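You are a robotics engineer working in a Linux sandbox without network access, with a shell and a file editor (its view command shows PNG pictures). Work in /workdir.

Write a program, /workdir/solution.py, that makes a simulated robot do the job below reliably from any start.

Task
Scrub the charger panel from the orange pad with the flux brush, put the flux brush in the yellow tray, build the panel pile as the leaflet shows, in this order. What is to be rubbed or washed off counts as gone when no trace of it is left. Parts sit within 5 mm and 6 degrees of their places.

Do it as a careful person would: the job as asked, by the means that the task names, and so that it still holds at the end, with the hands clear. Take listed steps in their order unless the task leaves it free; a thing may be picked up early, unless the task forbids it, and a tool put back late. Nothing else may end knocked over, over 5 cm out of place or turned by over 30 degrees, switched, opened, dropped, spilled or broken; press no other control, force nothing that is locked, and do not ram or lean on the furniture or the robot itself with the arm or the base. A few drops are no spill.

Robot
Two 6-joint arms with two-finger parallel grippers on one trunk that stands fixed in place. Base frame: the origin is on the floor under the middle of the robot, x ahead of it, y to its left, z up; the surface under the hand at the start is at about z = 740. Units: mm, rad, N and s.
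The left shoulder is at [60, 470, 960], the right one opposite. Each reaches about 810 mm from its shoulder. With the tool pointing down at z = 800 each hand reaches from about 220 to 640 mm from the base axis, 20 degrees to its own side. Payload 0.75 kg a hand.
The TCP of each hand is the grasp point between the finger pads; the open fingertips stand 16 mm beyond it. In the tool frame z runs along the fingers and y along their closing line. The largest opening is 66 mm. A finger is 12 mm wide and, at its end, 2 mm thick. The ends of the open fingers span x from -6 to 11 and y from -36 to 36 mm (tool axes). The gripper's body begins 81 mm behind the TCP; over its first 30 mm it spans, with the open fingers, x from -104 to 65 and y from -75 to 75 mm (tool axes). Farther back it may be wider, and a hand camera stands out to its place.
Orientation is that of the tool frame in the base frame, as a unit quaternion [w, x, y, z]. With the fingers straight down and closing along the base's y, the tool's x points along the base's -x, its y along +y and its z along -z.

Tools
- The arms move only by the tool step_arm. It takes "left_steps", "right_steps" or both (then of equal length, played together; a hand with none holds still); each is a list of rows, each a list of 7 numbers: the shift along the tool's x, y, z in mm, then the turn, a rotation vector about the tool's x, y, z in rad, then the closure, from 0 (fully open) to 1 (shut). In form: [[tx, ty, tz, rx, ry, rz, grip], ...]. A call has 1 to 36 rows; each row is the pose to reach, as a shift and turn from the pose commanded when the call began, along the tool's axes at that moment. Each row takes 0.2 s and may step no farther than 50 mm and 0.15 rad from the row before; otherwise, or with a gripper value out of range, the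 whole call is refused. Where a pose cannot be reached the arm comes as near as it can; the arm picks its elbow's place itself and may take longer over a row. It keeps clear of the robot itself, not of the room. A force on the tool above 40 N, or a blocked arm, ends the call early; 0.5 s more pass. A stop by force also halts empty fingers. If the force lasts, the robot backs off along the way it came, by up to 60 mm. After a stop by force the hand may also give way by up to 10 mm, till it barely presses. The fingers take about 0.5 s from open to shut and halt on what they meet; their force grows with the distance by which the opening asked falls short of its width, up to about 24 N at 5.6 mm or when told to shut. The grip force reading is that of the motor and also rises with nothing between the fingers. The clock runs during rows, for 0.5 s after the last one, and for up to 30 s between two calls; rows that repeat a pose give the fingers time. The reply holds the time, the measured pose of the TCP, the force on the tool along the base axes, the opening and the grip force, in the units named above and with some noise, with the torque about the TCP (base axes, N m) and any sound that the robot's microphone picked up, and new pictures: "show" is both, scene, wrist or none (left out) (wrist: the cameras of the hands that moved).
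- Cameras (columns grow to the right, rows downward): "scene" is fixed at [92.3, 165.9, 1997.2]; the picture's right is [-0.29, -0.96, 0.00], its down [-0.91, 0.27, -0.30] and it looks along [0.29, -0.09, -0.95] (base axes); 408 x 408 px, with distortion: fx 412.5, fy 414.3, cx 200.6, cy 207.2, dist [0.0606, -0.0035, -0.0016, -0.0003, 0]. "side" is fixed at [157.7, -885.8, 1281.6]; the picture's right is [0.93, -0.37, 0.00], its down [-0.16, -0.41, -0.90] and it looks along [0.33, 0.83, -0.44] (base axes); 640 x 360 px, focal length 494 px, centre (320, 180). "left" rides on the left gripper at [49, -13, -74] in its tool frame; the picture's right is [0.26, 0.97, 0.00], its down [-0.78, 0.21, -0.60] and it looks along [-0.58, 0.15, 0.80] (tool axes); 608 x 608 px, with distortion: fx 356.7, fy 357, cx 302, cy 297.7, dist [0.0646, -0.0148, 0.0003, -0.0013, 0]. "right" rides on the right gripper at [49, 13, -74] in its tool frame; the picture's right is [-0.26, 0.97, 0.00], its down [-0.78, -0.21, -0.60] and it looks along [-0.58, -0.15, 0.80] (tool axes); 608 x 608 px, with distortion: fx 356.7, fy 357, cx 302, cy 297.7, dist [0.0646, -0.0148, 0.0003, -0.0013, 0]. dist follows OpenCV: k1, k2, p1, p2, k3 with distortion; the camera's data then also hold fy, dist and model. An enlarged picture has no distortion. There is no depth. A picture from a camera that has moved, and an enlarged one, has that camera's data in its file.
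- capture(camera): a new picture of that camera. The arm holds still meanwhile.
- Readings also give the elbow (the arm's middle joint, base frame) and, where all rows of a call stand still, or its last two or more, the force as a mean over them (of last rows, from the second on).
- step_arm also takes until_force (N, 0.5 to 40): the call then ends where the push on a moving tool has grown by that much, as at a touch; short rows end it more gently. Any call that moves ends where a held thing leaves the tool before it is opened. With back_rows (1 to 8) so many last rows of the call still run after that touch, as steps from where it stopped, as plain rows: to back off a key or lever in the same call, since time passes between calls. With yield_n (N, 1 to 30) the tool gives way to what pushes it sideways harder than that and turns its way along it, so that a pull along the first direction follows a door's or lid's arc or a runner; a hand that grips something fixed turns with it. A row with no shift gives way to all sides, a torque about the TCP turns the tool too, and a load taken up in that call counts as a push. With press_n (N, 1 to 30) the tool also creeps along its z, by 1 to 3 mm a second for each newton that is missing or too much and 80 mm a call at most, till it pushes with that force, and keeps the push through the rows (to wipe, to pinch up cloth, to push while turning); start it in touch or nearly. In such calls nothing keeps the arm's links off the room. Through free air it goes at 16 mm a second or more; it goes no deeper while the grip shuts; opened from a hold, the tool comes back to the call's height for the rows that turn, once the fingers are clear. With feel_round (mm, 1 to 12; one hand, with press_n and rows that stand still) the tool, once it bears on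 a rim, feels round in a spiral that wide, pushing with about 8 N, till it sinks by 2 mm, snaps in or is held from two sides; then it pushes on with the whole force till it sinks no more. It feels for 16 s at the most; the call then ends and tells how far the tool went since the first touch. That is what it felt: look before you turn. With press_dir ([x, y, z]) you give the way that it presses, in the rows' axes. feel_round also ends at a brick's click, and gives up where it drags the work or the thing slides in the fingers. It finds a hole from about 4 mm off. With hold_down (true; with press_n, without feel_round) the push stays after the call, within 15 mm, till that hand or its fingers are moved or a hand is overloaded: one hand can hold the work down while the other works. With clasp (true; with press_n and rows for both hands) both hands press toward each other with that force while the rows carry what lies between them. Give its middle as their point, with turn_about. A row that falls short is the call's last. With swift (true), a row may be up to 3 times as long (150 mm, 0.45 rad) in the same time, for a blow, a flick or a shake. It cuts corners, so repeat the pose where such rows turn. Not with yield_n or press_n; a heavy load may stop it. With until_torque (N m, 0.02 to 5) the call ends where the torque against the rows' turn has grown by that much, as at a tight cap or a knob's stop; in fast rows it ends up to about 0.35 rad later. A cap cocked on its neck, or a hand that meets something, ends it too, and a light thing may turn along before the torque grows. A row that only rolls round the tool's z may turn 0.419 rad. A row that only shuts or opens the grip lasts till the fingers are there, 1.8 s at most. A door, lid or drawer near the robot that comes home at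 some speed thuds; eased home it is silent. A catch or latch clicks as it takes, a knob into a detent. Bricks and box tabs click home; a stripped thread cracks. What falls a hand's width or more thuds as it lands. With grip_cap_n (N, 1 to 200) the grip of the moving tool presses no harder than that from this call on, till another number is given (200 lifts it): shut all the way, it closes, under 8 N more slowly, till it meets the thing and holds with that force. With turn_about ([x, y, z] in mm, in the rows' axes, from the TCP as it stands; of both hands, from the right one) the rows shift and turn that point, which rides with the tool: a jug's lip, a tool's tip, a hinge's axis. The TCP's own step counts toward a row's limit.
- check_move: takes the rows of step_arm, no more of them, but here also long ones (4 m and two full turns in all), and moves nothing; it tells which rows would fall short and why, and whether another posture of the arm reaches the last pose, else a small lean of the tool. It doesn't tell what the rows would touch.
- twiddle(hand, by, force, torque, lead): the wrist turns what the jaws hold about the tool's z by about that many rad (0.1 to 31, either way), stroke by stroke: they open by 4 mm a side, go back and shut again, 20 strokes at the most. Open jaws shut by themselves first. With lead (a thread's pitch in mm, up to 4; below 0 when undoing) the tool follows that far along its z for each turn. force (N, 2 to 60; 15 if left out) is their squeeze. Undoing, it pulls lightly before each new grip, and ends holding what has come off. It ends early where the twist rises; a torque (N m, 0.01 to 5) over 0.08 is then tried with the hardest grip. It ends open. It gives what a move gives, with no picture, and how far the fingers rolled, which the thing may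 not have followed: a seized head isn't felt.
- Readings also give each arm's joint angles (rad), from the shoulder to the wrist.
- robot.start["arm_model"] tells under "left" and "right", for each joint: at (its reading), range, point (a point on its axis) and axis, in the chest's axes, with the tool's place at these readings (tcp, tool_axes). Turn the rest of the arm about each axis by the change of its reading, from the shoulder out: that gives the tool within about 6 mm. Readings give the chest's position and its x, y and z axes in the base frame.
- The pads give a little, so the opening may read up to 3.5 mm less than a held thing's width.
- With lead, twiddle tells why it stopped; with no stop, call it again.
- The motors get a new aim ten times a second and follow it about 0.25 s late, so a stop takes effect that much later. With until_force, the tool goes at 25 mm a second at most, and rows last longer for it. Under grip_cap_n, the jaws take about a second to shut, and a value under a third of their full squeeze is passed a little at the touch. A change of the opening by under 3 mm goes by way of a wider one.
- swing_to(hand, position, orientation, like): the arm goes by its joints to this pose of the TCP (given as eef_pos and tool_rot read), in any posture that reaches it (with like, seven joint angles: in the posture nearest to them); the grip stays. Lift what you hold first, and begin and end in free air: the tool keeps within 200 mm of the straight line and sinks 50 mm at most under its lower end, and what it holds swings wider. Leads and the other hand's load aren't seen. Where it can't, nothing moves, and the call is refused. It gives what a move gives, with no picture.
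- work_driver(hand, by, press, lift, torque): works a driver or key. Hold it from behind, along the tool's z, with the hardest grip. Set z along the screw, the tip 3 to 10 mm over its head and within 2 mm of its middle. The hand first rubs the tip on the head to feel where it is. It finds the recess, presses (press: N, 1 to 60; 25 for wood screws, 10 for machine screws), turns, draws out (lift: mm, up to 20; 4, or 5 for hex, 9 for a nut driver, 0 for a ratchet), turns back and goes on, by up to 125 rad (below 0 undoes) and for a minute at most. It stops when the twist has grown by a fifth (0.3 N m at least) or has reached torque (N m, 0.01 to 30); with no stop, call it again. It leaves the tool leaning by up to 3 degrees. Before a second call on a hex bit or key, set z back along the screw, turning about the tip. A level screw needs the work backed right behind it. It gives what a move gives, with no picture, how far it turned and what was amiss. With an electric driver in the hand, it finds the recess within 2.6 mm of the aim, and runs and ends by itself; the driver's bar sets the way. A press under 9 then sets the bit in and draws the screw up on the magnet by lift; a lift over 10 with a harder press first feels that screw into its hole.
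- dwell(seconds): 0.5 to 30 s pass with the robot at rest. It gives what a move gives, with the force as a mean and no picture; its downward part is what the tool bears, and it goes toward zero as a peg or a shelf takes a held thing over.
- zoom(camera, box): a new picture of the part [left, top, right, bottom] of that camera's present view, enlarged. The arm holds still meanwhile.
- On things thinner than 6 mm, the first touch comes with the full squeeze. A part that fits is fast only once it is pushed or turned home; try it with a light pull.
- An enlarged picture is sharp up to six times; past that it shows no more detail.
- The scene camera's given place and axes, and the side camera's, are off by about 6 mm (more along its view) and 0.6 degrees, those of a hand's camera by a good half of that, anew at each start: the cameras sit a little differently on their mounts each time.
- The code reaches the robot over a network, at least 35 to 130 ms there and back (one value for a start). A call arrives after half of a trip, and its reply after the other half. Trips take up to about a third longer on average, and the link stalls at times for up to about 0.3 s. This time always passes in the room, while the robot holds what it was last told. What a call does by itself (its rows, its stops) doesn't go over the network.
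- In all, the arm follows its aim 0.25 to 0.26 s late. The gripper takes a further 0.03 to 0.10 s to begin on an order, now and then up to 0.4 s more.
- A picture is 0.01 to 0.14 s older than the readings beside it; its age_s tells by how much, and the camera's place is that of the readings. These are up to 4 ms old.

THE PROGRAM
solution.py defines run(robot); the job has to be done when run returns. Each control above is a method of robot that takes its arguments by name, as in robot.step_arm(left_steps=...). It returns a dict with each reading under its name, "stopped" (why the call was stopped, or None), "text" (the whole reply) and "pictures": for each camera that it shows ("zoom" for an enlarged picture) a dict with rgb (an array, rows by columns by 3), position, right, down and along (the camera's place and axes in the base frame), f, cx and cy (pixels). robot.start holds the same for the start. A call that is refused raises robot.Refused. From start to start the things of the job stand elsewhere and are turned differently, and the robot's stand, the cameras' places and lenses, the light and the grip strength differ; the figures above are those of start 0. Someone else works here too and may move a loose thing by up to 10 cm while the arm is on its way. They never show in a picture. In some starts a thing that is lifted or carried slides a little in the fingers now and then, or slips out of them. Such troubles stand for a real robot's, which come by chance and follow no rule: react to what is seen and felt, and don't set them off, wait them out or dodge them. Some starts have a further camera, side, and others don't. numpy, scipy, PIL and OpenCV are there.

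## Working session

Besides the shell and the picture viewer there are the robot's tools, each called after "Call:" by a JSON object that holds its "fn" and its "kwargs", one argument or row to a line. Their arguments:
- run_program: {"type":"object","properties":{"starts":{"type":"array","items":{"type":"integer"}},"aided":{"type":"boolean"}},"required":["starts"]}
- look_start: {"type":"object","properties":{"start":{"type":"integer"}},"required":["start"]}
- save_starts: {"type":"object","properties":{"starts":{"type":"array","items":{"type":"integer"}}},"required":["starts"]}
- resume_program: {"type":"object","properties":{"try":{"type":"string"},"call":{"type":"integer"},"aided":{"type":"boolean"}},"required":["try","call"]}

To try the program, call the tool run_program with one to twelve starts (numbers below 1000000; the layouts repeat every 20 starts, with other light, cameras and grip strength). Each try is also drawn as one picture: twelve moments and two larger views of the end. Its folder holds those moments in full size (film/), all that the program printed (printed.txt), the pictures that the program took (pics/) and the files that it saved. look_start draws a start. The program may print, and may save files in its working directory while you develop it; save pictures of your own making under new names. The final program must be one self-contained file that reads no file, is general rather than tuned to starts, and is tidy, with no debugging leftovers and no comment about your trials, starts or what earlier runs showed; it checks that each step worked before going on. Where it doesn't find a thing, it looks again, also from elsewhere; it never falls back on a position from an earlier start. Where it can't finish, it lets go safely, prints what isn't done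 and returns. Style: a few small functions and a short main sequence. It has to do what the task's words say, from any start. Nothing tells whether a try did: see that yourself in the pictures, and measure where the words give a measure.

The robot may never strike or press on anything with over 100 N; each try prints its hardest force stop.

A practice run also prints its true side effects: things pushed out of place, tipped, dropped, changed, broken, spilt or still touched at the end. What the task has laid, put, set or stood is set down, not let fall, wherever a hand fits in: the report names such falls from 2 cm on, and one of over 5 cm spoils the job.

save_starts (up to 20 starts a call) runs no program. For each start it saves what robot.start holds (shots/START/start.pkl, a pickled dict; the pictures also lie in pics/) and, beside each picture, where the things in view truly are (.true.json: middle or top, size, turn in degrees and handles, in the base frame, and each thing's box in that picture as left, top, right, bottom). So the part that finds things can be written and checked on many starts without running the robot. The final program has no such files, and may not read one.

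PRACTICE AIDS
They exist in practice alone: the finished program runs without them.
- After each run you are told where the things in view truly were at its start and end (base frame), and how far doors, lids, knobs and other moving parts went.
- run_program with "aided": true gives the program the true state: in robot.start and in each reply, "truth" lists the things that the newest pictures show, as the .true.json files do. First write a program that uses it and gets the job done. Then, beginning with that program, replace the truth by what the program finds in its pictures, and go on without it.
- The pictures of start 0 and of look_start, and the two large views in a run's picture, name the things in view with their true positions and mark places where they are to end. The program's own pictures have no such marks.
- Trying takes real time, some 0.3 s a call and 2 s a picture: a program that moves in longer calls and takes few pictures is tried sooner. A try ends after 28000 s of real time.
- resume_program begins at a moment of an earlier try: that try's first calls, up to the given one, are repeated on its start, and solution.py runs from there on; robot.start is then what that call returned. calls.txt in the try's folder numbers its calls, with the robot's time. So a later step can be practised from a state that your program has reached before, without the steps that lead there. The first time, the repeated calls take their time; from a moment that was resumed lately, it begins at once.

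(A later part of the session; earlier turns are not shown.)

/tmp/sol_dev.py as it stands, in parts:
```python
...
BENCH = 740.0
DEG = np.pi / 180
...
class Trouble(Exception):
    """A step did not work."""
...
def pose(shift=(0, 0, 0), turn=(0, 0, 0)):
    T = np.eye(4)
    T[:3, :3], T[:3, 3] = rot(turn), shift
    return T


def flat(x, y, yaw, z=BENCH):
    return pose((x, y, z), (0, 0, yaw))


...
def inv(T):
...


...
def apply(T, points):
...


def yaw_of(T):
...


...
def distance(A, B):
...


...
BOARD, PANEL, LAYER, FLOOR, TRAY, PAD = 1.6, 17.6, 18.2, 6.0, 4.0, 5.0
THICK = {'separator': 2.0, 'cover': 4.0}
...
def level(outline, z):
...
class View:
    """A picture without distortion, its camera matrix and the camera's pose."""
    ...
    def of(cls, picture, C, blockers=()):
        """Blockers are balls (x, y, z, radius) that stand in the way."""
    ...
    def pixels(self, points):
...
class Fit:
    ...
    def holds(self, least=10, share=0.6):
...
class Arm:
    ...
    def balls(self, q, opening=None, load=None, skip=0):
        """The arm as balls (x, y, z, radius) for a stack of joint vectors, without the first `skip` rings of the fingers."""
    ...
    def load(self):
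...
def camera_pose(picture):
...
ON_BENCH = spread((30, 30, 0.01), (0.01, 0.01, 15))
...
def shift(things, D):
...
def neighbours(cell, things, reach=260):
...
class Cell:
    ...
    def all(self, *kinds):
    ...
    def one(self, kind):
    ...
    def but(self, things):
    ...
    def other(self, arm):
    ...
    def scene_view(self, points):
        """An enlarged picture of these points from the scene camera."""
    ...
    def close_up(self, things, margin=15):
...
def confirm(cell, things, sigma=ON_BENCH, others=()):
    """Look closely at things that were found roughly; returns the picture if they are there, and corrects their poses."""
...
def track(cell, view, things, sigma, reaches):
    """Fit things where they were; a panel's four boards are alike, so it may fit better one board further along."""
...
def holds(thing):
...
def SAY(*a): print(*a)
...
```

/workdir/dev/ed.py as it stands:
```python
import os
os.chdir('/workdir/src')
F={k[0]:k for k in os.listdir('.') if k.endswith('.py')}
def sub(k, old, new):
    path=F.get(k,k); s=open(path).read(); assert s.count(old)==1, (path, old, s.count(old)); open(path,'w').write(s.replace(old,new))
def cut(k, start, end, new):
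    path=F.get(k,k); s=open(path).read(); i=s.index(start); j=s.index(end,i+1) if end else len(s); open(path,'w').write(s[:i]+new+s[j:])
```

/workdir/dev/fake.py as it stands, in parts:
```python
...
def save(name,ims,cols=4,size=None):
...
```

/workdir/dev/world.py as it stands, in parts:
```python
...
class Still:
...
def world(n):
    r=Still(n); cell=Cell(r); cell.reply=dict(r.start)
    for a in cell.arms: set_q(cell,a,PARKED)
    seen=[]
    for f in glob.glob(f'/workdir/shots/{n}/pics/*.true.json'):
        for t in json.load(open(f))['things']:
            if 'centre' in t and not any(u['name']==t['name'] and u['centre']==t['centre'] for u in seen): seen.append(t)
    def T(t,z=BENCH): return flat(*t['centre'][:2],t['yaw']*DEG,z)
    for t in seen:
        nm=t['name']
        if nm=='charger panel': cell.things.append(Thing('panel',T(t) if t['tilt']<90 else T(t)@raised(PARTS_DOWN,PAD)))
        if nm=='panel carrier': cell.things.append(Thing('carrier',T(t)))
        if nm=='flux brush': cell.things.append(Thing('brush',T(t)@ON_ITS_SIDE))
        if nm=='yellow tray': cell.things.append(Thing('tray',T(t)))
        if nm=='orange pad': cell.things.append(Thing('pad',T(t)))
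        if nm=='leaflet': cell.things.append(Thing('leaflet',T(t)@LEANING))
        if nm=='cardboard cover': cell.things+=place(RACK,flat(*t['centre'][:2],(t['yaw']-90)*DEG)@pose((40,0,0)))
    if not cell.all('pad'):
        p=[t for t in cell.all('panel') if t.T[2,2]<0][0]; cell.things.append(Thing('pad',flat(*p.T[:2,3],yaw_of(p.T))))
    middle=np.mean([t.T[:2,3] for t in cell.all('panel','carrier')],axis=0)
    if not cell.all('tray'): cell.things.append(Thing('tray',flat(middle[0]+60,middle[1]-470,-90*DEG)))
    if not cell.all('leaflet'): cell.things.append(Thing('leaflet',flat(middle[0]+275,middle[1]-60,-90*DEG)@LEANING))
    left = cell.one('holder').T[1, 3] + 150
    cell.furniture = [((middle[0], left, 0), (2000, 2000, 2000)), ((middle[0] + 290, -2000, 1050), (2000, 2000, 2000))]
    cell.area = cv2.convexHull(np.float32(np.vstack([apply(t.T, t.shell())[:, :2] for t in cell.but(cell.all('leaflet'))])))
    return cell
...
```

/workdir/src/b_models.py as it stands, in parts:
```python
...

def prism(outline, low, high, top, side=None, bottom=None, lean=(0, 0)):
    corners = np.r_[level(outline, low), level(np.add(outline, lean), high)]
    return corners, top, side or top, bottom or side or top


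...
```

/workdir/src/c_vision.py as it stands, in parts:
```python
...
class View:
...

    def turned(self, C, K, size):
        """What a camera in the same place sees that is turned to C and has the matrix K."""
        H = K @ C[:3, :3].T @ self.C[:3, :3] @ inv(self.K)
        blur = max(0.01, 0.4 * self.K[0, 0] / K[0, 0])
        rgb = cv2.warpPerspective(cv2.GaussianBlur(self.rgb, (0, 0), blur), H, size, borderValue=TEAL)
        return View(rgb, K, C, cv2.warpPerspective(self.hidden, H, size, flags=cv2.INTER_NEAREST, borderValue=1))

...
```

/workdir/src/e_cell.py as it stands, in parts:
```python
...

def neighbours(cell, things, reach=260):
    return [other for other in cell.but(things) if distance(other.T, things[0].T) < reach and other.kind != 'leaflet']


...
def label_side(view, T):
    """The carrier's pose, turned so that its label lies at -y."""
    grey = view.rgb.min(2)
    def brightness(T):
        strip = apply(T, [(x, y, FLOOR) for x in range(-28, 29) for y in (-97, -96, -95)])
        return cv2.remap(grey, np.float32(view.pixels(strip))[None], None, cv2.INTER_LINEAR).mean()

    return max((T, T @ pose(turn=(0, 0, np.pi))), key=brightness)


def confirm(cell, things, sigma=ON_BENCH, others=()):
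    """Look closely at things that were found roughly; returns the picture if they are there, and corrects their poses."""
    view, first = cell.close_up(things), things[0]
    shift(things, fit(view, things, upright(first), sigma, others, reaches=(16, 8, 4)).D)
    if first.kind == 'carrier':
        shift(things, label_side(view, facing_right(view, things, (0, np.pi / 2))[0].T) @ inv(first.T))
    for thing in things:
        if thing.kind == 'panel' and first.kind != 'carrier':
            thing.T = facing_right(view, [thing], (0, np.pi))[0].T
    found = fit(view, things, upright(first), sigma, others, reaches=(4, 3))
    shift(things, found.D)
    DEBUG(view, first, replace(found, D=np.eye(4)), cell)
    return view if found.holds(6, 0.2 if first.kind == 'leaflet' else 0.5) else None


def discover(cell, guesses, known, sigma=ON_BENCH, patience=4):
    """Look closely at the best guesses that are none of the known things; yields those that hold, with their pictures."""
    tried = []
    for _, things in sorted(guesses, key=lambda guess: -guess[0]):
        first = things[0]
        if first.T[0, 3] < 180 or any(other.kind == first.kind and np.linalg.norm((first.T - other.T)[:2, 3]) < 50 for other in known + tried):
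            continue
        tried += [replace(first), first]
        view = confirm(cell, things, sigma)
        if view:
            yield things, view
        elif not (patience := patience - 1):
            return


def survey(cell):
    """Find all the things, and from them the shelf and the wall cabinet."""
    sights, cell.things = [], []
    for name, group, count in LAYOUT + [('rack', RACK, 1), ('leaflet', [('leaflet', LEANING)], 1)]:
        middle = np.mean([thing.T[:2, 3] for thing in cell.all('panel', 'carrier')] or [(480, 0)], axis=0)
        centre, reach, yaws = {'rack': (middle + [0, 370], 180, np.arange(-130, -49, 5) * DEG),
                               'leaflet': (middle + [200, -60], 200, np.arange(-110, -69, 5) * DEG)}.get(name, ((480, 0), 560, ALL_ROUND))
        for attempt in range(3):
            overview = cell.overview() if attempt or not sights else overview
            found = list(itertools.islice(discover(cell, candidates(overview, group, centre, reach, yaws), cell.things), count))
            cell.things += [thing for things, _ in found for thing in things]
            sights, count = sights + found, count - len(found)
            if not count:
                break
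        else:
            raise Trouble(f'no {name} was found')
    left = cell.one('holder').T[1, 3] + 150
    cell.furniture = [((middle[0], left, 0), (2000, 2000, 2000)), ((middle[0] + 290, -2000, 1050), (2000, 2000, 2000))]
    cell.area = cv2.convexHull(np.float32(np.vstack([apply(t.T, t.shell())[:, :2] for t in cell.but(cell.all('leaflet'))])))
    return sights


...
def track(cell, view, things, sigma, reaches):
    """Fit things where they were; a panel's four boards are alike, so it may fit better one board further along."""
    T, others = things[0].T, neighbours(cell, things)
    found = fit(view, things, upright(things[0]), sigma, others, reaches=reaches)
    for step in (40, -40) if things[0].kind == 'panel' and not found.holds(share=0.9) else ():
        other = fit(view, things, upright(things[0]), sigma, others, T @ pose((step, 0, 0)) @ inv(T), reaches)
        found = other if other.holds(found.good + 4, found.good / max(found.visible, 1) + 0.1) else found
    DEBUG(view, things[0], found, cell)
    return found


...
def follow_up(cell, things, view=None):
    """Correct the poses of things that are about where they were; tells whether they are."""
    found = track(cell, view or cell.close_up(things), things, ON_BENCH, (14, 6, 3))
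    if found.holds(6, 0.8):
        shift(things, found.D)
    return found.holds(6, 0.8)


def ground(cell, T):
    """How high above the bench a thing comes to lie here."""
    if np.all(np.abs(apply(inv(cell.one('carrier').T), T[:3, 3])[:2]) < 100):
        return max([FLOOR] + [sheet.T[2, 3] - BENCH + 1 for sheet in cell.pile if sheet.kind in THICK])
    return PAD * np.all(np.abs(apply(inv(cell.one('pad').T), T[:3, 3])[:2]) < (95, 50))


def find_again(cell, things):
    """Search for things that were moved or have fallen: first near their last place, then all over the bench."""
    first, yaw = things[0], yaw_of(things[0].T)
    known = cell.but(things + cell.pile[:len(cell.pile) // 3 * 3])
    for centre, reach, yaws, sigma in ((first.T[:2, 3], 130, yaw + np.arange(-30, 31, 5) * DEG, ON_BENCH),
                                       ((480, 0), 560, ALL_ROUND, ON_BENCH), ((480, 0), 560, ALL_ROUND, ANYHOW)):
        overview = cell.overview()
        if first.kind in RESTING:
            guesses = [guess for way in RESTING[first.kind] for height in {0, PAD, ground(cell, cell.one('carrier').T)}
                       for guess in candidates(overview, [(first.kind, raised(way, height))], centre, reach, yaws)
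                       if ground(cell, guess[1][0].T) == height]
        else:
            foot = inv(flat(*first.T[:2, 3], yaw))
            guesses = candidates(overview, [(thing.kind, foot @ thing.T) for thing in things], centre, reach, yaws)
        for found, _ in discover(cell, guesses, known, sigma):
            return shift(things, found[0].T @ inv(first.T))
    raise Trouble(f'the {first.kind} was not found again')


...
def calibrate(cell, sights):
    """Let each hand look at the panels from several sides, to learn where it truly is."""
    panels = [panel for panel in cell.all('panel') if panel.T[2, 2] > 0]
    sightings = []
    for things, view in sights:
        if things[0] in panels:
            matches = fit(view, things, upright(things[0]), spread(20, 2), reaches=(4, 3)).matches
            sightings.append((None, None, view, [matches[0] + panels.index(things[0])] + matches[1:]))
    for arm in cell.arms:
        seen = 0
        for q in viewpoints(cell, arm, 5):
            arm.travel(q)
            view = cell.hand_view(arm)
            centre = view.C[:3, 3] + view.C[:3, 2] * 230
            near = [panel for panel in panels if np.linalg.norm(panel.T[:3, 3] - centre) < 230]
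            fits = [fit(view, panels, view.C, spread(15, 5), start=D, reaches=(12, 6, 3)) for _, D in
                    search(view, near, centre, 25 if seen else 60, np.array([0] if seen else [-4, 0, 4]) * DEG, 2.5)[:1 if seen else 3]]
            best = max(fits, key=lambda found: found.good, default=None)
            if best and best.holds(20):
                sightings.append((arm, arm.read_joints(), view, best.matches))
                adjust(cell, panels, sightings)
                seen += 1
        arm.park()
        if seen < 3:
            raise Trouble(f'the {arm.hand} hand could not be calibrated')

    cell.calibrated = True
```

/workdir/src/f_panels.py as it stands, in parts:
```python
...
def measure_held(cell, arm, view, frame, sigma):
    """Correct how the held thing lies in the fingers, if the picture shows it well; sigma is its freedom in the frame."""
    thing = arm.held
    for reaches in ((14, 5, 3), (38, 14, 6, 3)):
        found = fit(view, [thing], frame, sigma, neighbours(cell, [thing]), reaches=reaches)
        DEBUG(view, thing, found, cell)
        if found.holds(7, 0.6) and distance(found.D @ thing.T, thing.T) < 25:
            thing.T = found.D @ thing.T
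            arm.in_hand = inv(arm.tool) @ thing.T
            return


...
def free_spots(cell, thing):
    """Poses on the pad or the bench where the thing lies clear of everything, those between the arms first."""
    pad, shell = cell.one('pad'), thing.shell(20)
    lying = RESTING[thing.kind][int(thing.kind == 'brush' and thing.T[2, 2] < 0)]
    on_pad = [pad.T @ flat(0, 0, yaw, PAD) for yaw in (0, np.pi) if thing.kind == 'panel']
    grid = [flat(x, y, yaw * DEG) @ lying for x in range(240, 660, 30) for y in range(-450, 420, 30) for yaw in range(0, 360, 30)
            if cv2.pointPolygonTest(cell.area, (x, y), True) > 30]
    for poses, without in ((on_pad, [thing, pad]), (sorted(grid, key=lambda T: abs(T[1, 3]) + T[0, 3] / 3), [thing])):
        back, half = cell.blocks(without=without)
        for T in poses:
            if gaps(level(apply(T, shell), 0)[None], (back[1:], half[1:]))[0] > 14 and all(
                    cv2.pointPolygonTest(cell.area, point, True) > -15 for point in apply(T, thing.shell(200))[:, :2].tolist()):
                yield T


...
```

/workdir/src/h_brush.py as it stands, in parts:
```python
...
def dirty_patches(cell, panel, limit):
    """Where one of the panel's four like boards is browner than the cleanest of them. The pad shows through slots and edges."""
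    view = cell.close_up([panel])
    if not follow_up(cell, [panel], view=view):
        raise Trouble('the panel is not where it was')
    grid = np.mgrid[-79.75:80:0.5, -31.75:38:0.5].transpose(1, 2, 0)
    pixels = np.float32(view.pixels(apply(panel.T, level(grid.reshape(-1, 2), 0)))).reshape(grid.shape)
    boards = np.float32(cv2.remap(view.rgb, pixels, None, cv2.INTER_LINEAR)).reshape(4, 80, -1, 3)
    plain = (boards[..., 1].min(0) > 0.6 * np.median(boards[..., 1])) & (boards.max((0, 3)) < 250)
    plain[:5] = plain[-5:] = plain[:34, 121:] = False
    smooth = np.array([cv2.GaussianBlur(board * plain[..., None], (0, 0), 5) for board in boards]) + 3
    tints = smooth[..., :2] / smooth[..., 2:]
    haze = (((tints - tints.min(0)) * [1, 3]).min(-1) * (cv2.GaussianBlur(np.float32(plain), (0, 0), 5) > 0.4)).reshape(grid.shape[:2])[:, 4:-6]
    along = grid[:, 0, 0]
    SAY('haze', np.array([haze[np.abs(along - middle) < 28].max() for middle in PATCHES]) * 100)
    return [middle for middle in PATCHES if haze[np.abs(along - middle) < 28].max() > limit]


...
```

View /tmp/a.png

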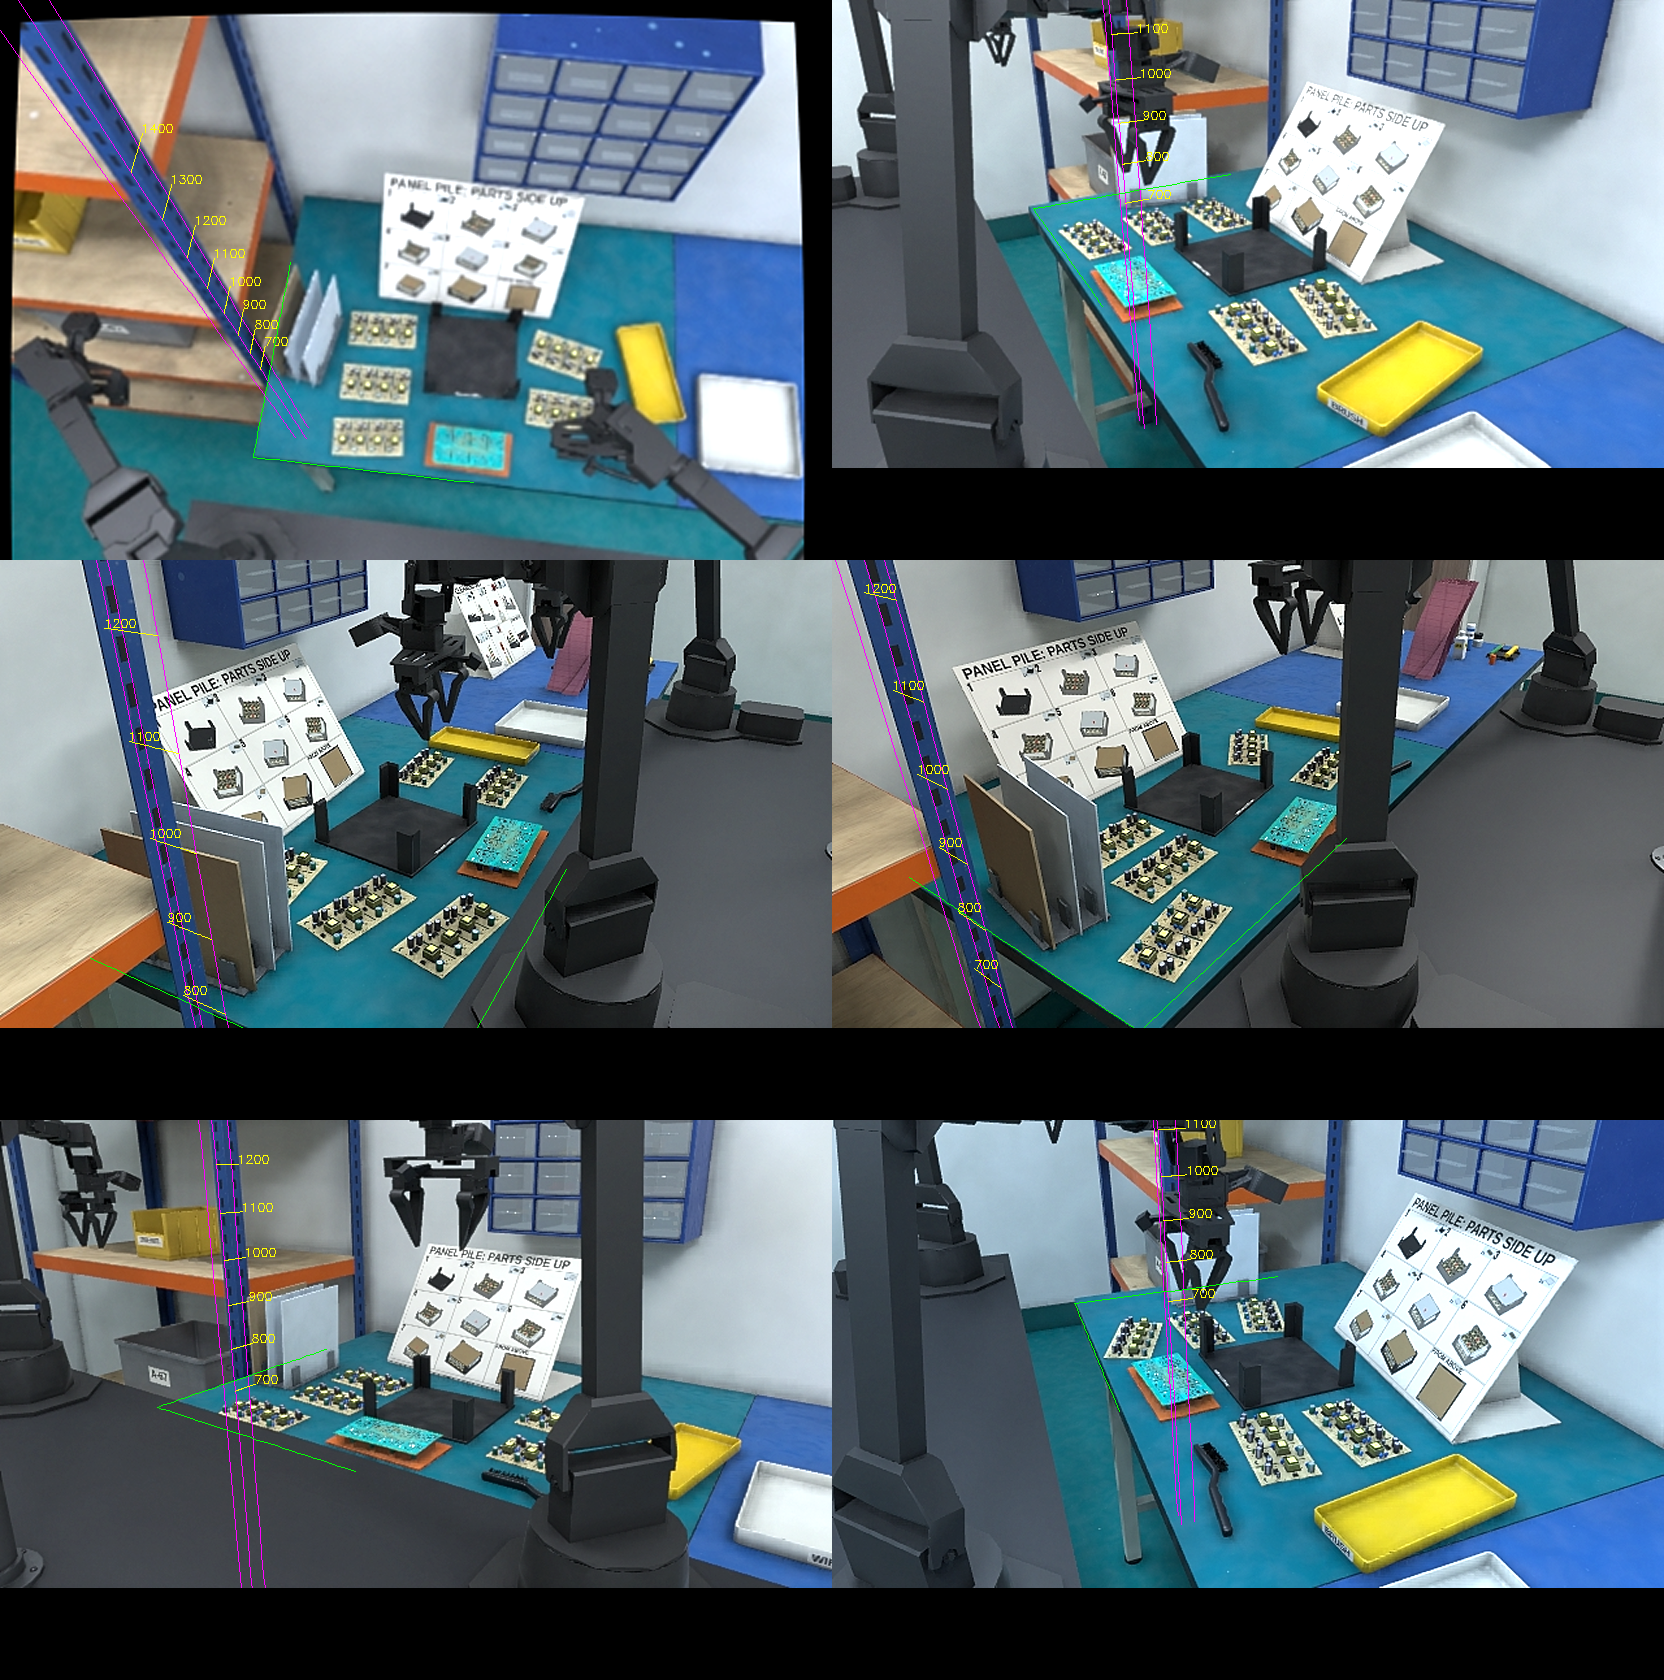

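```bash
cd /workdir; cat > dev/t21.py <<'E'
import sys; sys.path.insert(0,'/workdir/dev')
from world import *
ims=[]
for run,n,qs in (('034_start38',18,[[-0.031,0.457,1.148,0,1.553,-0.079],[-0.035,0.391,1.161,0.045,1.553,-0.136]]),('034_start25',5,[[-0.482,-0.374,2.34,0.803,0.487,1.798]])):
    s=pickle.load(open(f'/workdir/runs/{run}/state1.pkl','rb'))
    p=s['plain']; sc=p['scene']; e=p['scene_error']
    v=View.of(sc,camera_pose(sc)@pose(e[:3],e[3:]))
    X,Y=np.meshgrid(np.arange(800,100,-1.),np.arange(900,200,-1.),indexing='ij')
    im=cv2.remap(v.rgb,np.float32(v.pixels(np.dstack([X,Y,np.full(X.shape,740)]))),None,cv2.INTER_LINEAR); im=np.uint8(np.clip(im*1.5,0,255))
    for k in range(0,700,100): im[k,::4]=255; im[::4,k]=255
    c=world(n); a=c.arms[0]
    for q,col in zip(qs,((255,0,255),(255,255,0))):
        for b in a.balls(np.array(q)+s['arms'][0]['errors'][:6],3 if n==18 else 66)[0]: cv2.circle(im,(int(900-b[1]),int(800-b[0])),int(b[3]),col,1)
    print(v.C[:3,3]); ims.append(im)
save('/tmp/a.png',ims,2)
E
python dev/t21.py
```

```text
[  -7.7   566.85 2301.1 ]
[ 177.77  193.72 1926.05]
```

View /tmp/a.png

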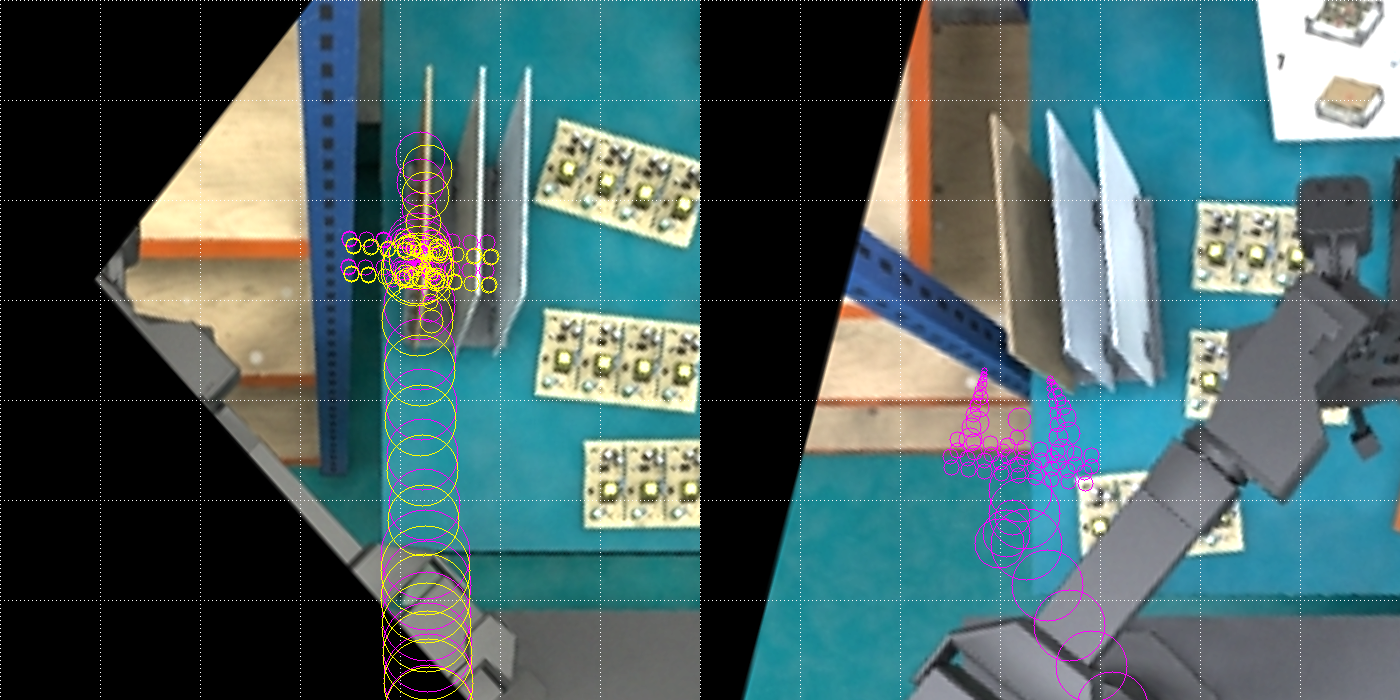

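```bash
cd /workdir/dev; python - <<'E'
from ed import *
sub('e',"""    left = cell.one('holder').T[1, 3] + 150
    cell.furniture = [((middle[0], left, 0), (2000, 2000, 2000)), ((middle[0] + 290, -2000, 1050), (2000, 2000, 2000))]
""","""    cell.furniture = furniture(middle[0], cell.one('holder').T[1, 3])
""")
sub('e','''def survey(cell):
    """Find all the things, and from them the shelf and the wall cabinet."""''','''def furniture(x, y):
    """Boxes round the shelf's post, its board and its inside, and round the wall cabinet, by the middle of the things and the holder."""
    return [((x - 25, y + 100, 0), (x + 65, 2000, 2000)), ((x, y + 100, 0), (2000, 2000, 990)),
            ((x, y + 150, 0), (2000, 2000, 2000)), ((x + 290, -2000, 1050), (2000, 2000, 2000))]


def survey(cell):
    """Find all the things, and from them the furniture."""''')
sub('e',"""    found = track(cell, view or cell.close_up(things), things, ON_BENCH, (14, 6, 3))
    if found.holds(6, 0.8):
        shift(things, found.D)
    return found.holds(6, 0.8)
""","""    found = track(cell, view or cell.close_up(things), things, ON_BENCH, (14, 6, 3))
    there = found.holds(6, 0.8 if things[0].kind == 'panel' else 0.6)
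    if there:
        shift(things, found.D)
    return there
""")
sub('e',"""    if np.all(np.abs(apply(inv(cell.one('carrier').T), T[:3, 3])[:2]) < 100):
        return max([FLOOR] + [sheet.T[2, 3] - BENCH + 1 for sheet in cell.pile if sheet.kind in THICK])
    return PAD * np.all(np.abs(apply(inv(cell.one('pad').T), T[:3, 3])[:2]) < (95, 50))
""","""    def over(kind, half):
        return np.all(np.abs(apply(inv(cell.one(kind).T), T[:3, 3])[:2]) < half)

    if over('carrier', 100):
        return max([FLOOR] + [sheet.T[2, 3] - BENCH + 1 for sheet in cell.pile if sheet.kind in THICK])
    return PAD * (over('pad', (95, 50)) or over('tray', (50, 117)))
""")
sub('e',"""        view = confirm(cell, things, sigma)
""","""        view = confirm(cell, things, sigma, neighbours(known, things))
""")
sub('e',"""def neighbours(cell, things, reach=260):
    return [other for other in cell.but(things) if distance(other.T, things[0].T) < reach and other.kind != 'leaflet']
""","""def neighbours(known, things):
    return [other for other in known if other not in things and distance(other.T, things[0].T) < 260 and other.kind != 'leaflet']
""")
sub('e',"T, others = things[0].T, neighbours(cell, things)","T, others = things[0].T, neighbours(cell.things, things)")
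sub('f',"neighbours(cell, [thing])","neighbours(cell.things, [thing])")
sub('e',"def confirm(cell, things, sigma=ON_BENCH, others=()):","def confirm(cell, things, sigma, others):")
sub('e',"""    raise Trouble(f'the {first.kind} was not found again')
""","""    print(f'The {first.kind} was not found again.')
""")
sub('world.py' if 0 else '../dev/world.py',"""    left = cell.one('holder').T[1, 3] + 150
    cell.furniture = [((middle[0], left, 0), (2000, 2000, 2000)), ((middle[0] + 290, -2000, 1050), (2000, 2000, 2000))]
""","""    cell.furniture = furniture(middle[0], cell.one('holder').T[1, 3])
""")
E
cd /workdir; cat dev/t10.py; grep -n "neighbours" src/*
```

```text
from world import *
import time
def dry(n):
    c=world(n); t0=time.time(); out=[]
    S.SAY=lambda *a: None
    def fake_move(cell,thing,arm,hold,T):
        inside=distance(T,c.one('carrier').T)<130
        out.append(f"{arm.hand[0].upper()}{hold.cost:.0f}"+(f"h{hiding_costs(c,thing,T)[c.arms.index(arm),[h is hold for h in holds(thing)].index(True)]}" if inside else f'hop({T[0,3]:.0f},{T[1,3]:.0f},{yaw_of(T)/DEG:.0f})')); thing.T=T
    def fake_turn(cell,pn,arm,pinch,lift,T,tilt,steep):
        pn.T=T; out.append(f"FLIP{arm.hand[0].upper()}({pinch.point[0]:.0f},{pinch.point[1]:.0f})->({T[0,3]:.0f},{T[1,3]:.0f},{yaw_of(T)/DEG:.0f})")
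    def fake_sheet(cell,s,goal):
        arm,pinch,T,tilt,steep=plan_sheet(c,s,goal); out.append(f"<{arm.hand[0]}{tilt/DEG:.0f},{steep/DEG:.0f}>"); s.T=goal
    S.move=fake_move; S.turn_over=fake_turn; S.move_sheet=fake_sheet; S.look_into_carrier=lambda c:None
    c.one('brush').T=tray_places(c,True)[0]
    try:
        for _ in range(3): add_panels(c); add_sheet(c)
    except Trouble as e: out.append(str(e).upper())
    print(n,' '.join(out),f'{time.time()-t0:.0f}s',flush=True)
for n in sys.argv[1:]: dry(int(n))
src/e_cell.py:22:def neighbours(known, things):
src/e_cell.py:161:        view = confirm(cell, things, sigma, neighbours(known, things))
src/e_cell.py:205:    T, others = things[0].T, neighbours(cell.things, things)
src/f_panels.py:34:    """How far a thing at T has to be raised to be free of the carrier's posts, or of its neighbours."""
src/f_panels.py:52:        found = fit(view, [thing], frame, sigma, neighbours(cell.things, [thing]), reaches=reaches)
```

```bash
cd /workdir/dev; sed -i 's|out.append(f"<{arm.hand\[0\]}{tilt/DEG:.0f},{steep/DEG:.0f}>")|out.append(f"<{arm.hand[0]} x{pinch.point[0]} a{pinch.angle/DEG:.0f} {tilt/DEG:.0f},{steep/DEG:.0f}>")|' t10.py; (python t10.py 0 1 2 3 4 5 6 7 8 9 > /tmp/o1 2>&1 &  sleep 3; python t10.py 10 11 12 13 14 15 16 17 18 19 > /tmp/o2 2>&1; wait); cat /tmp/o1 /tmp/o2
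```

```text
0 L18h0 L10h0 <l x0 a0 20,34> L18h0 R14h0 <l x0 a0 15,22> FLIPL(-8,-43)->(389,37,-87) L14h0 R2hop(389,37,-87) L7h0 NO WAY TO BRING THE COVER TO THE CARRIER 11s
1 L18h0 L10h2 <l x0 a0 20,28> L14h0 FLIPL(-8,-43)->(370,33,-92) L7h0 <l x0 a0 15,22> R2hop(370,33,-92) L18h0 R6hop(420,-150,-150) L14h0 <l x22 a0 10,22> 66s
2 L6h0 L3h0 <l x0 a0 20,28> L6h0 R14h0 <l x0 a0 15,22> R22h0 FLIPR(-80,32)->(286,70,92) L3h0 <l x0 a0 15,22> 13s
3 R14h0 R3h0 <l x-44 a0 20,28> FLIPR(-8,-43)->(385,-81,-94) R14h0 R18h0 <l x0 a-20 15,22> L2hop(390,120,-60) R14h0 L14h0 <l x0 a20 10,22> 60s
4 R3h0 R3h0 <l x0 a0 25,37> L3h0 L3h0 <l x0 a0 20,28> L6h0 FLIPR(-80,32)->(270,-180,180) R3h0 <l x0 a0 15,22> 21s
5 L6h0 L3h0 <l x0 a0 20,28> L6h0 R18h0 <l x0 a0 15,22> R30h0 FLIPL(80,-32)->(290,104,77) L3h0 <l x0 a-20 10,22> 12s
6 L6h0 L18h0 <l x-22 a0 20,28> FLIPL(80,-32)->(389,27,85) L10h0 R3hop(389,27,85) L18h0 <l x-22 a0 15,22> R3hop(420,-150,0) R14h0 L3hop(389,27,85) L18h0 <l x0 a20 10,22> 84s
7 R18h0 L10h0 <l x0 a0 20,34> R14h0 L10h0 <l x0 a0 15,22> L18h0 FLIPR(32,-43)->(388,-10,-90) R6h0 NO WAY TO BRING THE COVER TO THE CARRIER 9s
8 L7h3 L6h0 <l x0 a0 20,28> L7h2 L18h0 <l x0 a0 15,22> FLIPL(80,-32)->(332,99,97) L7h2 R14h0 <l x22 a0 10,22> 10s
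9 R10h1 L6h2 <l x0 a0 20,28> L14h0 R11h0 <l x0 a0 20,22> L18h0 FLIPL(80,-32)->(300,2,76) R6h3 <l x-22 a20 10,22> 12s
10 L10h0 L11h0 <l x0 a0 20,28> L10h2 R14h0 <l x0 a0 15,22> FLIPL(-3,-43)->(350,14,-87) L10h0 R2hop(350,14,-87) L6h0 <l x-22 a0 10,22> 15s
11 R14h0 FLIPR(-8,-43)->(396,-87,-96) R6h2 <l x-22 a20 20,22> R18h0 R3hop(396,-87,-96) R6h2 <l x-22 a20 15,22> L2hop(420,120,-60) R14h0 L7hop(396,-87,-96) R6h3 NO WAY TO BRING THE COVER TO THE CARRIER 70s
12 L6h0 L3h0 <l x0 a0 20,28> L10h0 L6h0 <l x0 a0 15,22> FLIPL(80,-32)->(346,132,-99) L6h0 R6hop(360,-30,180) L3h0 <l x22 a0 10,22> 14s
13 R7h0 L3h3 <l x0 a0 20,28> R7h0 L6h0 <l x0 a0 15,22> L10h0 FLIPR(-80,32)->(276,-27,88) R6h0 <l x0 a0 15,22> 14s
14 L6h0 R14h0 <l x0 a0 20,28> L6h0 R10h0 <l x0 a0 15,22> FLIPL(80,-32)->(323,3,91) L6h0 L2hop(323,3,-89) R14h0 <l x0 a0 10,22> 17s
15 L6h0 L2h0 <l x0 a0 20,34> L18h0 L3h0 <l x0 a0 15,22> FLIPL(80,-32)->(305,105,88) L6h0 R3hop(270,-90,-90) L2h0 <l x0 a0 15,22> 19s
16 R18h0 L3h0 <l x0 a0 15,22> R18h0 L3h0 <l x0 a0 10,22> L10h7 FLIPL(80,-32)->(321,56,90) L3h0 <l x0 a-20 10,22> 11s
17 L3h0 L2h0 <l x0 a0 20,28> L3h0 R18h0 <l x0 a0 15,22> R22h0 FLIPR(-80,32)->(297,93,100) L2h0 <l x-44 a0 10,22> 13s
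18 L10h0 L11h0 <l x0 a0 20,28> L10h0 R18h0 <l x0 a0 15,22> FLIPL(32,-43)->(364,26,-106) L10h0 R10h0 <l x22 a0 10,22> 8s
19 R3h3 R2h0 <l x-22 a0 25,31> R6h0 L7h0 <l x-22 a0 20,22> L14h0 FLIPR(-80,32)->(288,-60,90) R2h0 <l x22 a20 15,22> 15s
```

```bash
cd /workdir/dev; python - <<'E'
from ed import *
cut('e','def furniture(x, y):','def survey(cell):','''def find_furniture(cell):
    """Box in the shelf beside the bench's left end (its post, its board and its inside), and the wall cabinet."""
    x, y = np.mean([thing.T[0, 3] for thing in cell.all('panel', 'carrier')]), cell.one('holder').T[1, 3]
    strip = grid(np.arange(x - 190, x + 300, 4), np.arange(y + 62, y + 118), BENCH)
    colours = cell.scene_view(strip.reshape(-1, 3)).colours(strip)
    end = y + 65 + np.percentile(np.linalg.norm(colours[:, 6:] - colours[:, :-6], axis=-1), 45, axis=0).argmax()
    SAY('bench end', end, end - y)
    cell.furniture = [((x - 25, end + 30, 0), (x + 65, 2000, 2000)), ((x, end + 30, 0), (2000, 2000, 990)),
                      ((x, end + 65, 0), (2000, 2000, 2000)), ((x + 290, -2000, 1050), (2000, 2000, 2000))]


''')
sub('e',"""    cell.furniture = furniture(middle[0], cell.one('holder').T[1, 3])
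""","""    find_furniture(cell)
""")
sub('e',"""            raise Trouble(f'the {arm.hand} hand could not be calibrated')

    cell.calibrated = True""","""            raise Trouble(f'the {arm.hand} hand could not be calibrated')
    find_furniture(cell)
    cell.calibrated = True""")
sub('c','''    def turned(self, C, K, size):''','''    def colours(self, points):
        """The picture's colours at a grid of points."""
        return np.float32(cv2.remap(self.rgb, np.float32(self.pixels(points)), None, cv2.INTER_LINEAR))

    def turned(self, C, K, size):''')
sub('b','''def prism(outline''','''def grid(xs, ys, z):
    return np.dstack(np.meshgrid(xs, ys, z, indexing='ij'))


def prism(outline''')
cut('e',"    grey = view.rgb.min(2)\n","\n\ndef confirm",'''    strip = grid(np.arange(-28, 29), (-97, -96, -95), FLOOR)
    return max((T, T @ pose(turn=(0, 0, np.pi))), key=lambda T: view.colours(apply(T, strip)).min(-1).mean())
''')
sub('h',"""    grid = np.mgrid[-79.75:80:0.5, -31.75:38:0.5].transpose(1, 2, 0)
    pixels = np.float32(view.pixels(apply(panel.T, level(grid.reshape(-1, 2), 0)))).reshape(grid.shape)
    boards = np.float32(cv2.remap(view.rgb, pixels, None, cv2.INTER_LINEAR)).reshape(4, 80, -1, 3)
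""","""    along = np.arange(-79.75, 80, 0.5)
    boards = view.colours(apply(panel.T, grid(along, np.arange(-31.75, 38, 0.5), 0))).reshape(4, 80, -1, 3)
""")
sub('h',""".reshape(grid.shape[:2])[:, 4:-6]
    along = grid[:, 0, 0]
""",""".reshape(len(along), -1)[:, 4:-6]
""")
sub('f',"""    grid = [flat(x, y, yaw * DEG) @ lying""","""    on_bench = [flat(x, y, yaw * DEG) @ lying""")
sub('f',"""            if cv2.pointPolygonTest(cell.area, (x, y), True) > 30]""","""                if cv2.pointPolygonTest(cell.area, (x, y), True) > 30]""")
sub('f',"(sorted(grid, key","(sorted(on_bench, key")
sub('../dev/world.py',"""    cell.furniture = furniture(middle[0], cell.one('holder').T[1, 3])
""","""    cell.scene_view=lambda points: View.of(cell.scene,camera_pose(cell.scene))
    find_furniture(cell)
""")
E
python - <<'E'
import sys; sys.path.insert(0,'/workdir/dev')
from world import *
ims=[]
for n in range(20):
    c=world(n); v=c.scene_view(None); end=c.furniture[0][0][1]-30; x=c.furniture[1][0][0]
    im=np.uint8(np.clip(v.colours(grid(np.arange(x+320,x-260,-2.),np.arange(end+200,end-200,-2.),BENCH))*1.4,0,255))
    im[::6,100]=(255,0,255); ims.append(im)
cv2.imwrite('/tmp/a.png',np.vstack([np.hstack([i[:289,:199] for i in ims[k:k+10]]) for k in (0,10)])[...,::-1])
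E
```

```text
bench end 517.0243669192362 95.0
bench end 508.60768987951167 78.0
bench end 567.1522120763302 77.00000000000006
bench end 421.0 95.0
bench end 459.2981539343471 81.0
bench end 579.097437989607 85.99999999999994
bench end 517.0060921937443 85.99999999999994
bench end 483.2981539343471 105.0
bench end 561.7349126620934 79.99999999999994
bench end 473.21912418526904 85.0
bench end 522.1522120763302 84.00000000000006
bench end 408.09743798960704 73.0
bench end 627.0548186098171 99.0
bench end 477.2981539343471 92.0
bench end 508.05481860981706 84.0
bench end 571.0060921937443 88.99999999999994
bench end 533.1522120763302 112.00000000000006
bench end 553.0060921937443 67.99999999999994
bench end 523.0060921937443 77.99999999999994
bench end 403.2981539343471 66.0
```

View /tmp/a.png

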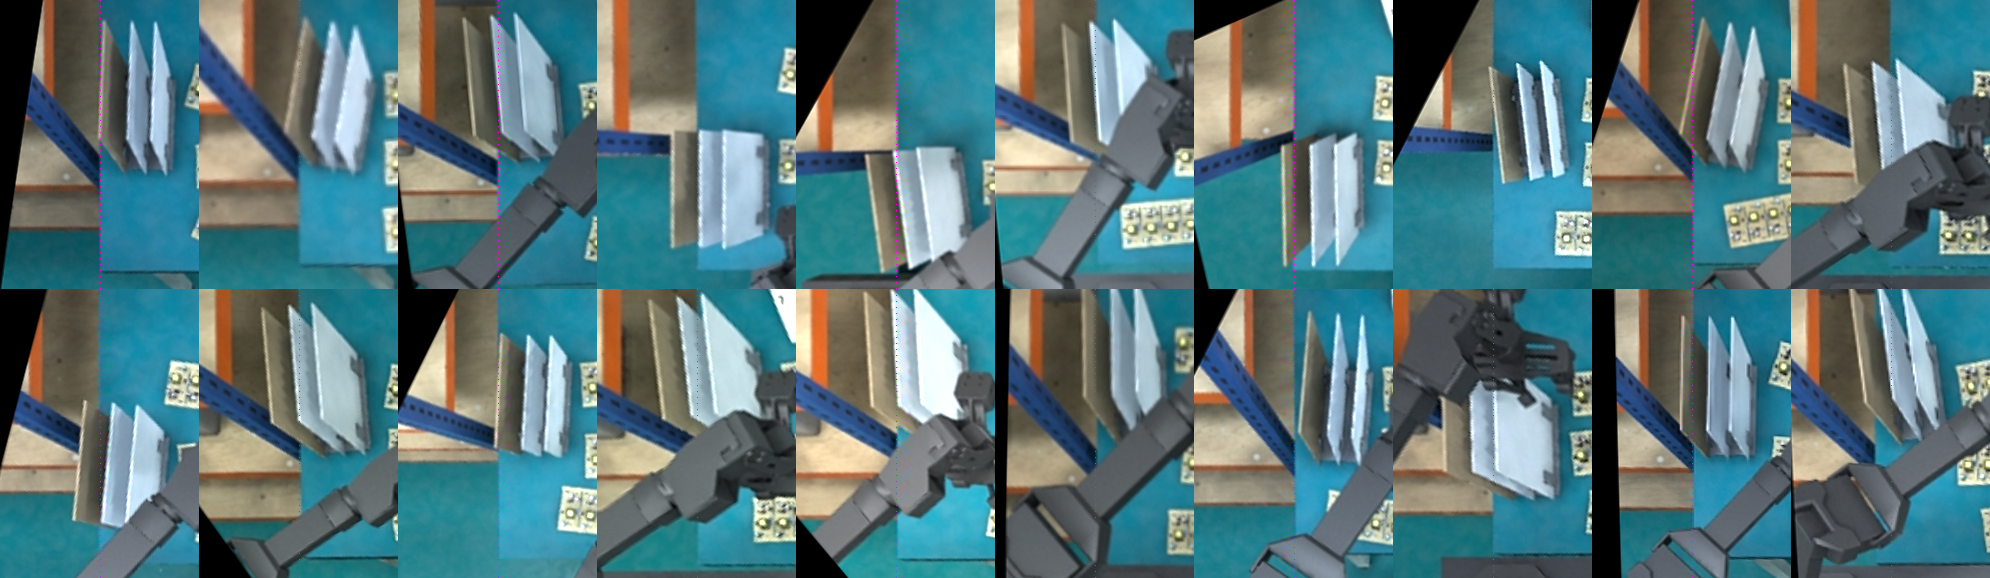

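```bash
cd /workdir/dev; python - <<'E'
from ed import *
sub('e',"np.arange(x - 190, x + 300, 4), np.arange(y + 62, y + 118), BENCH)","np.arange(x - 190, x + 380, 4), np.arange(y + 53, y + 130), BENCH)")
sub('e',"end = y + 65 + np.percentile(np.linalg.norm(colours[:, 6:] - colours[:, :-6], axis=-1), 45, axis=0).argmax()","end = y + 55 + np.sqrt(np.linalg.norm(colours[:, 4:] - colours[:, :-4], axis=-1).clip(0, 40)).mean(0).argmax()")
E
python - <<'E'
import sys; sys.path.insert(0,'/workdir/dev')
from world import *
for n in range(20): c=world(n)
E
(python t10.py 0 1 2 3 4 5 6 7 8 9 > /tmp/o1 2>&1 &  sleep 3; python t10.py 10 11 12 13 14 15 16 17 18 19 > /tmp/o2 2>&1; wait); cat /tmp/o1 /tmp/o2 | grep -v bench | sed 's/^\([0-9]*\) .*\(<l[^<]*<l[^<]*\)$/\1 \2/' | awk '{print $1, $(NF-4), $(NF-3), $(NF-2), $(NF-1), $NF}'
```

```text
bench end 517.0243669192362 95.0
bench end 508.60768987951167 78.0
bench end 569.1522120763302 79.00000000000006
bench end 422.0 96.0
bench end 459.2981539343471 81.0
bench end 578.097437989607 84.99999999999994
bench end 519.0060921937443 87.99999999999994
bench end 483.2981539343471 105.0
bench end 561.7349126620934 79.99999999999994
bench end 475.21912418526904 87.0
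bench end 524.1522120763302 86.00000000000006
bench end 409.09743798960704 74.0
bench end 627.0548186098171 99.0
bench end 477.2981539343471 92.0
bench end 509.05481860981706 85.0
bench end 541.0060921937443 58.99999999999994
bench end 533.1522120763302 112.00000000000006
bench end 552.0060921937443 66.99999999999994
bench end 522.0060921937443 76.99999999999994
bench end 436.2981539343471 99.0
0 <l x0 a0 10,22> 12s
1 <l x22 a0 10,22> 69s
2 <l x0 a0 15,22> 15s
3 <l x0 a-20 10,22> 70s
4 <l x0 a0 15,22> 22s
5 <l x0 a-20 10,22> 12s
6 <l x0 a20 10,22> 80s
7 <l x0 a0 10,22> 8s
8 <l x22 a0 10,22> 9s
9 <l x-22 a20 10,22> 12s
10 <l x-22 a0 10,22> 15s
11 COVER TO THE CARRIER 76s
12 <l x0 a0 10,22> 15s
13 <l x0 a0 15,22> 15s
14 <l x0 a0 10,22> 20s
15 <l x0 a0 15,22> 22s
16 <l x0 a0 10,22> 12s
17 <l x-44 a0 10,22> 13s
18 <l x22 a0 10,22> 8s
19 <l x-22 a0 15,22> 15s
```

```bash
cd /workdir/dev; python - <<'E' | grep -v "bench end"
import sys; sys.path.insert(0,'/workdir/dev')
from world import *
ims=[]
for n in range(20):
    c=world(n); v=c.scene_view(None); end=c.furniture[0][0][1]-30; x=c.furniture[1][0][0]
    col=v.colours(grid(np.arange(x-272,x-180),np.arange(end-900,end,4),BENCH))
    sc=np.sqrt(np.linalg.norm(col[4:]-col[:-4],axis=-1).clip(0,40)).mean(1); front=x-270+sc.argmax()
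    print(n,'mid',round(x),'front',round(front),round(front-x),'holder',c.one('holder').T[:2,3].round(),round(yaw_of(c.one('holder').T)/DEG),'end',round(end-c.one('holder').T[1,3]),'post-holder',round(front+246-c.one('holder').T[0,3]),'cam',v.C[:3,3].round(), [round(c.one(k).T[0,3]-front) for k in ('carrier','pad','tray','leaflet','brush')])
    im=np.uint8(np.clip(v.colours(grid(np.arange(front+330,front-70,-2.),np.arange(end+200,end-600,-2.),BENCH))*1.4,0,255))
    im[165,::6]=(255,0,255); cv2.rectangle(im,(69,34),(85,50),(255,0,255),1); ims.append(im)
cv2.imwrite('/tmp/a.png',np.vstack([np.hstack([i[:199,:399] for i in ims[k:k+5]]) for k in (0,5,10,15)])[...,::-1])
E
```

```text
0 mid 511 front 291 -220 holder [590. 422.] -92 end 95 post-holder -52 cam [  92.  166. 1997.] [284, 98, 294, 562, 80]
1 mid 514 front 307 -207 holder [581. 431.] -100 end 78 post-holder -28 cam [  70.  143. 2019.] [291, 63, 293, 550, 60]
2 mid 425 front 179 -246 holder [543. 490.] -85 end 79 post-holder -118 cam [ 126.   41. 1930.] [301, 107, 306, 637, 72]
3 mid 532 front 314 -218 holder [470. 326.] -90 end 96 post-holder 90 cam [ 521. -191. 1962.] [270, 71, 278, 560, 55]
4 mid 381 front 144 -237 holder [318. 378.] -83 end 81 post-holder 72 cam [ 419. -100. 1956.] [274, 89, 297, 617, 82]
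5 mid 418 front 193 -225 holder [500. 493.] -86 end 85 post-holder -61 cam [ 167.   22. 1938.] [307, 97, 272, 568, 64]
6 mid 515 front 295 -220 holder [472. 431.] -89 end 88 post-holder 69 cam [ 695.  138. 1866.] [294, 94, 201, 562, 62]
7 mid 506 front 291 -215 holder [581. 378.] -83 end 105 post-holder -43 cam [ 535.  167. 2058.] [269, 97, 275, 558, 71]
8 mid 468 front 264 -204 holder [535. 482.] -101 end 80 post-holder -25 cam [ 120.  270. 1904.] [293, 68, 264, 546, 46]
9 mid 410 front 179 -231 holder [429. 388.] -84 end 87 post-holder -4 cam [ 121. -190. 1919.] [338, 121, 303, 574, 68]
10 mid 466 front 238 -228 holder [414. 438.] -95 end 86 post-holder 70 cam [ 223.   73. 1921.] [302, 112, 245, 570, 64]
11 mid 521 front 308 -213 holder [597. 335.] -86 end 74 post-holder -43 cam [  12. -359. 2221.] [284, 88, 273, 556, 58]
12 mid 471 front 254 -217 holder [551. 528.] -93 end 99 post-holder -51 cam [ 345.  204. 2323.] [294, 92, 342, 560, 68]
13 mid 421 front 194 -227 holder [525. 385.] -83 end 92 post-holder -85 cam [  70. -217. 1933.] [287, 82, 343, 570, 81]
14 mid 469 front 250 -219 holder [580. 424.] -87 end 85 post-holder -84 cam [  -2. -261. 2177.] [305, 73, 232, 562, 53]
15 mid 435 front 202 -233 holder [533. 482.] -89 end 59 post-holder -85 cam [ -56.  167. 1864.] [285, 103, 282, 576, 70]
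16 mid 462 front 257 -205 holder [521. 421.] -95 end 112 post-holder -17 cam [ 117.  282. 1846.] [283, 64, 219, 548, 85]
17 mid 417 front 210 -207 holder [405. 485.] -89 end 67 post-holder 52 cam [  17. -186. 1876.] [283, 87, 310, 550, 49]
18 mid 475 front 259 -216 holder [541. 445.] -91 end 77 post-holder -36 cam [  21.   84. 2270.] [305, 105, 321, 558, 44]
19 mid 416 front 190 -226 holder [537. 337.] -83 end 99 post-holder -101 cam [ -14.  -14. 1915.] [277, 98, 328, 602, 61]
```

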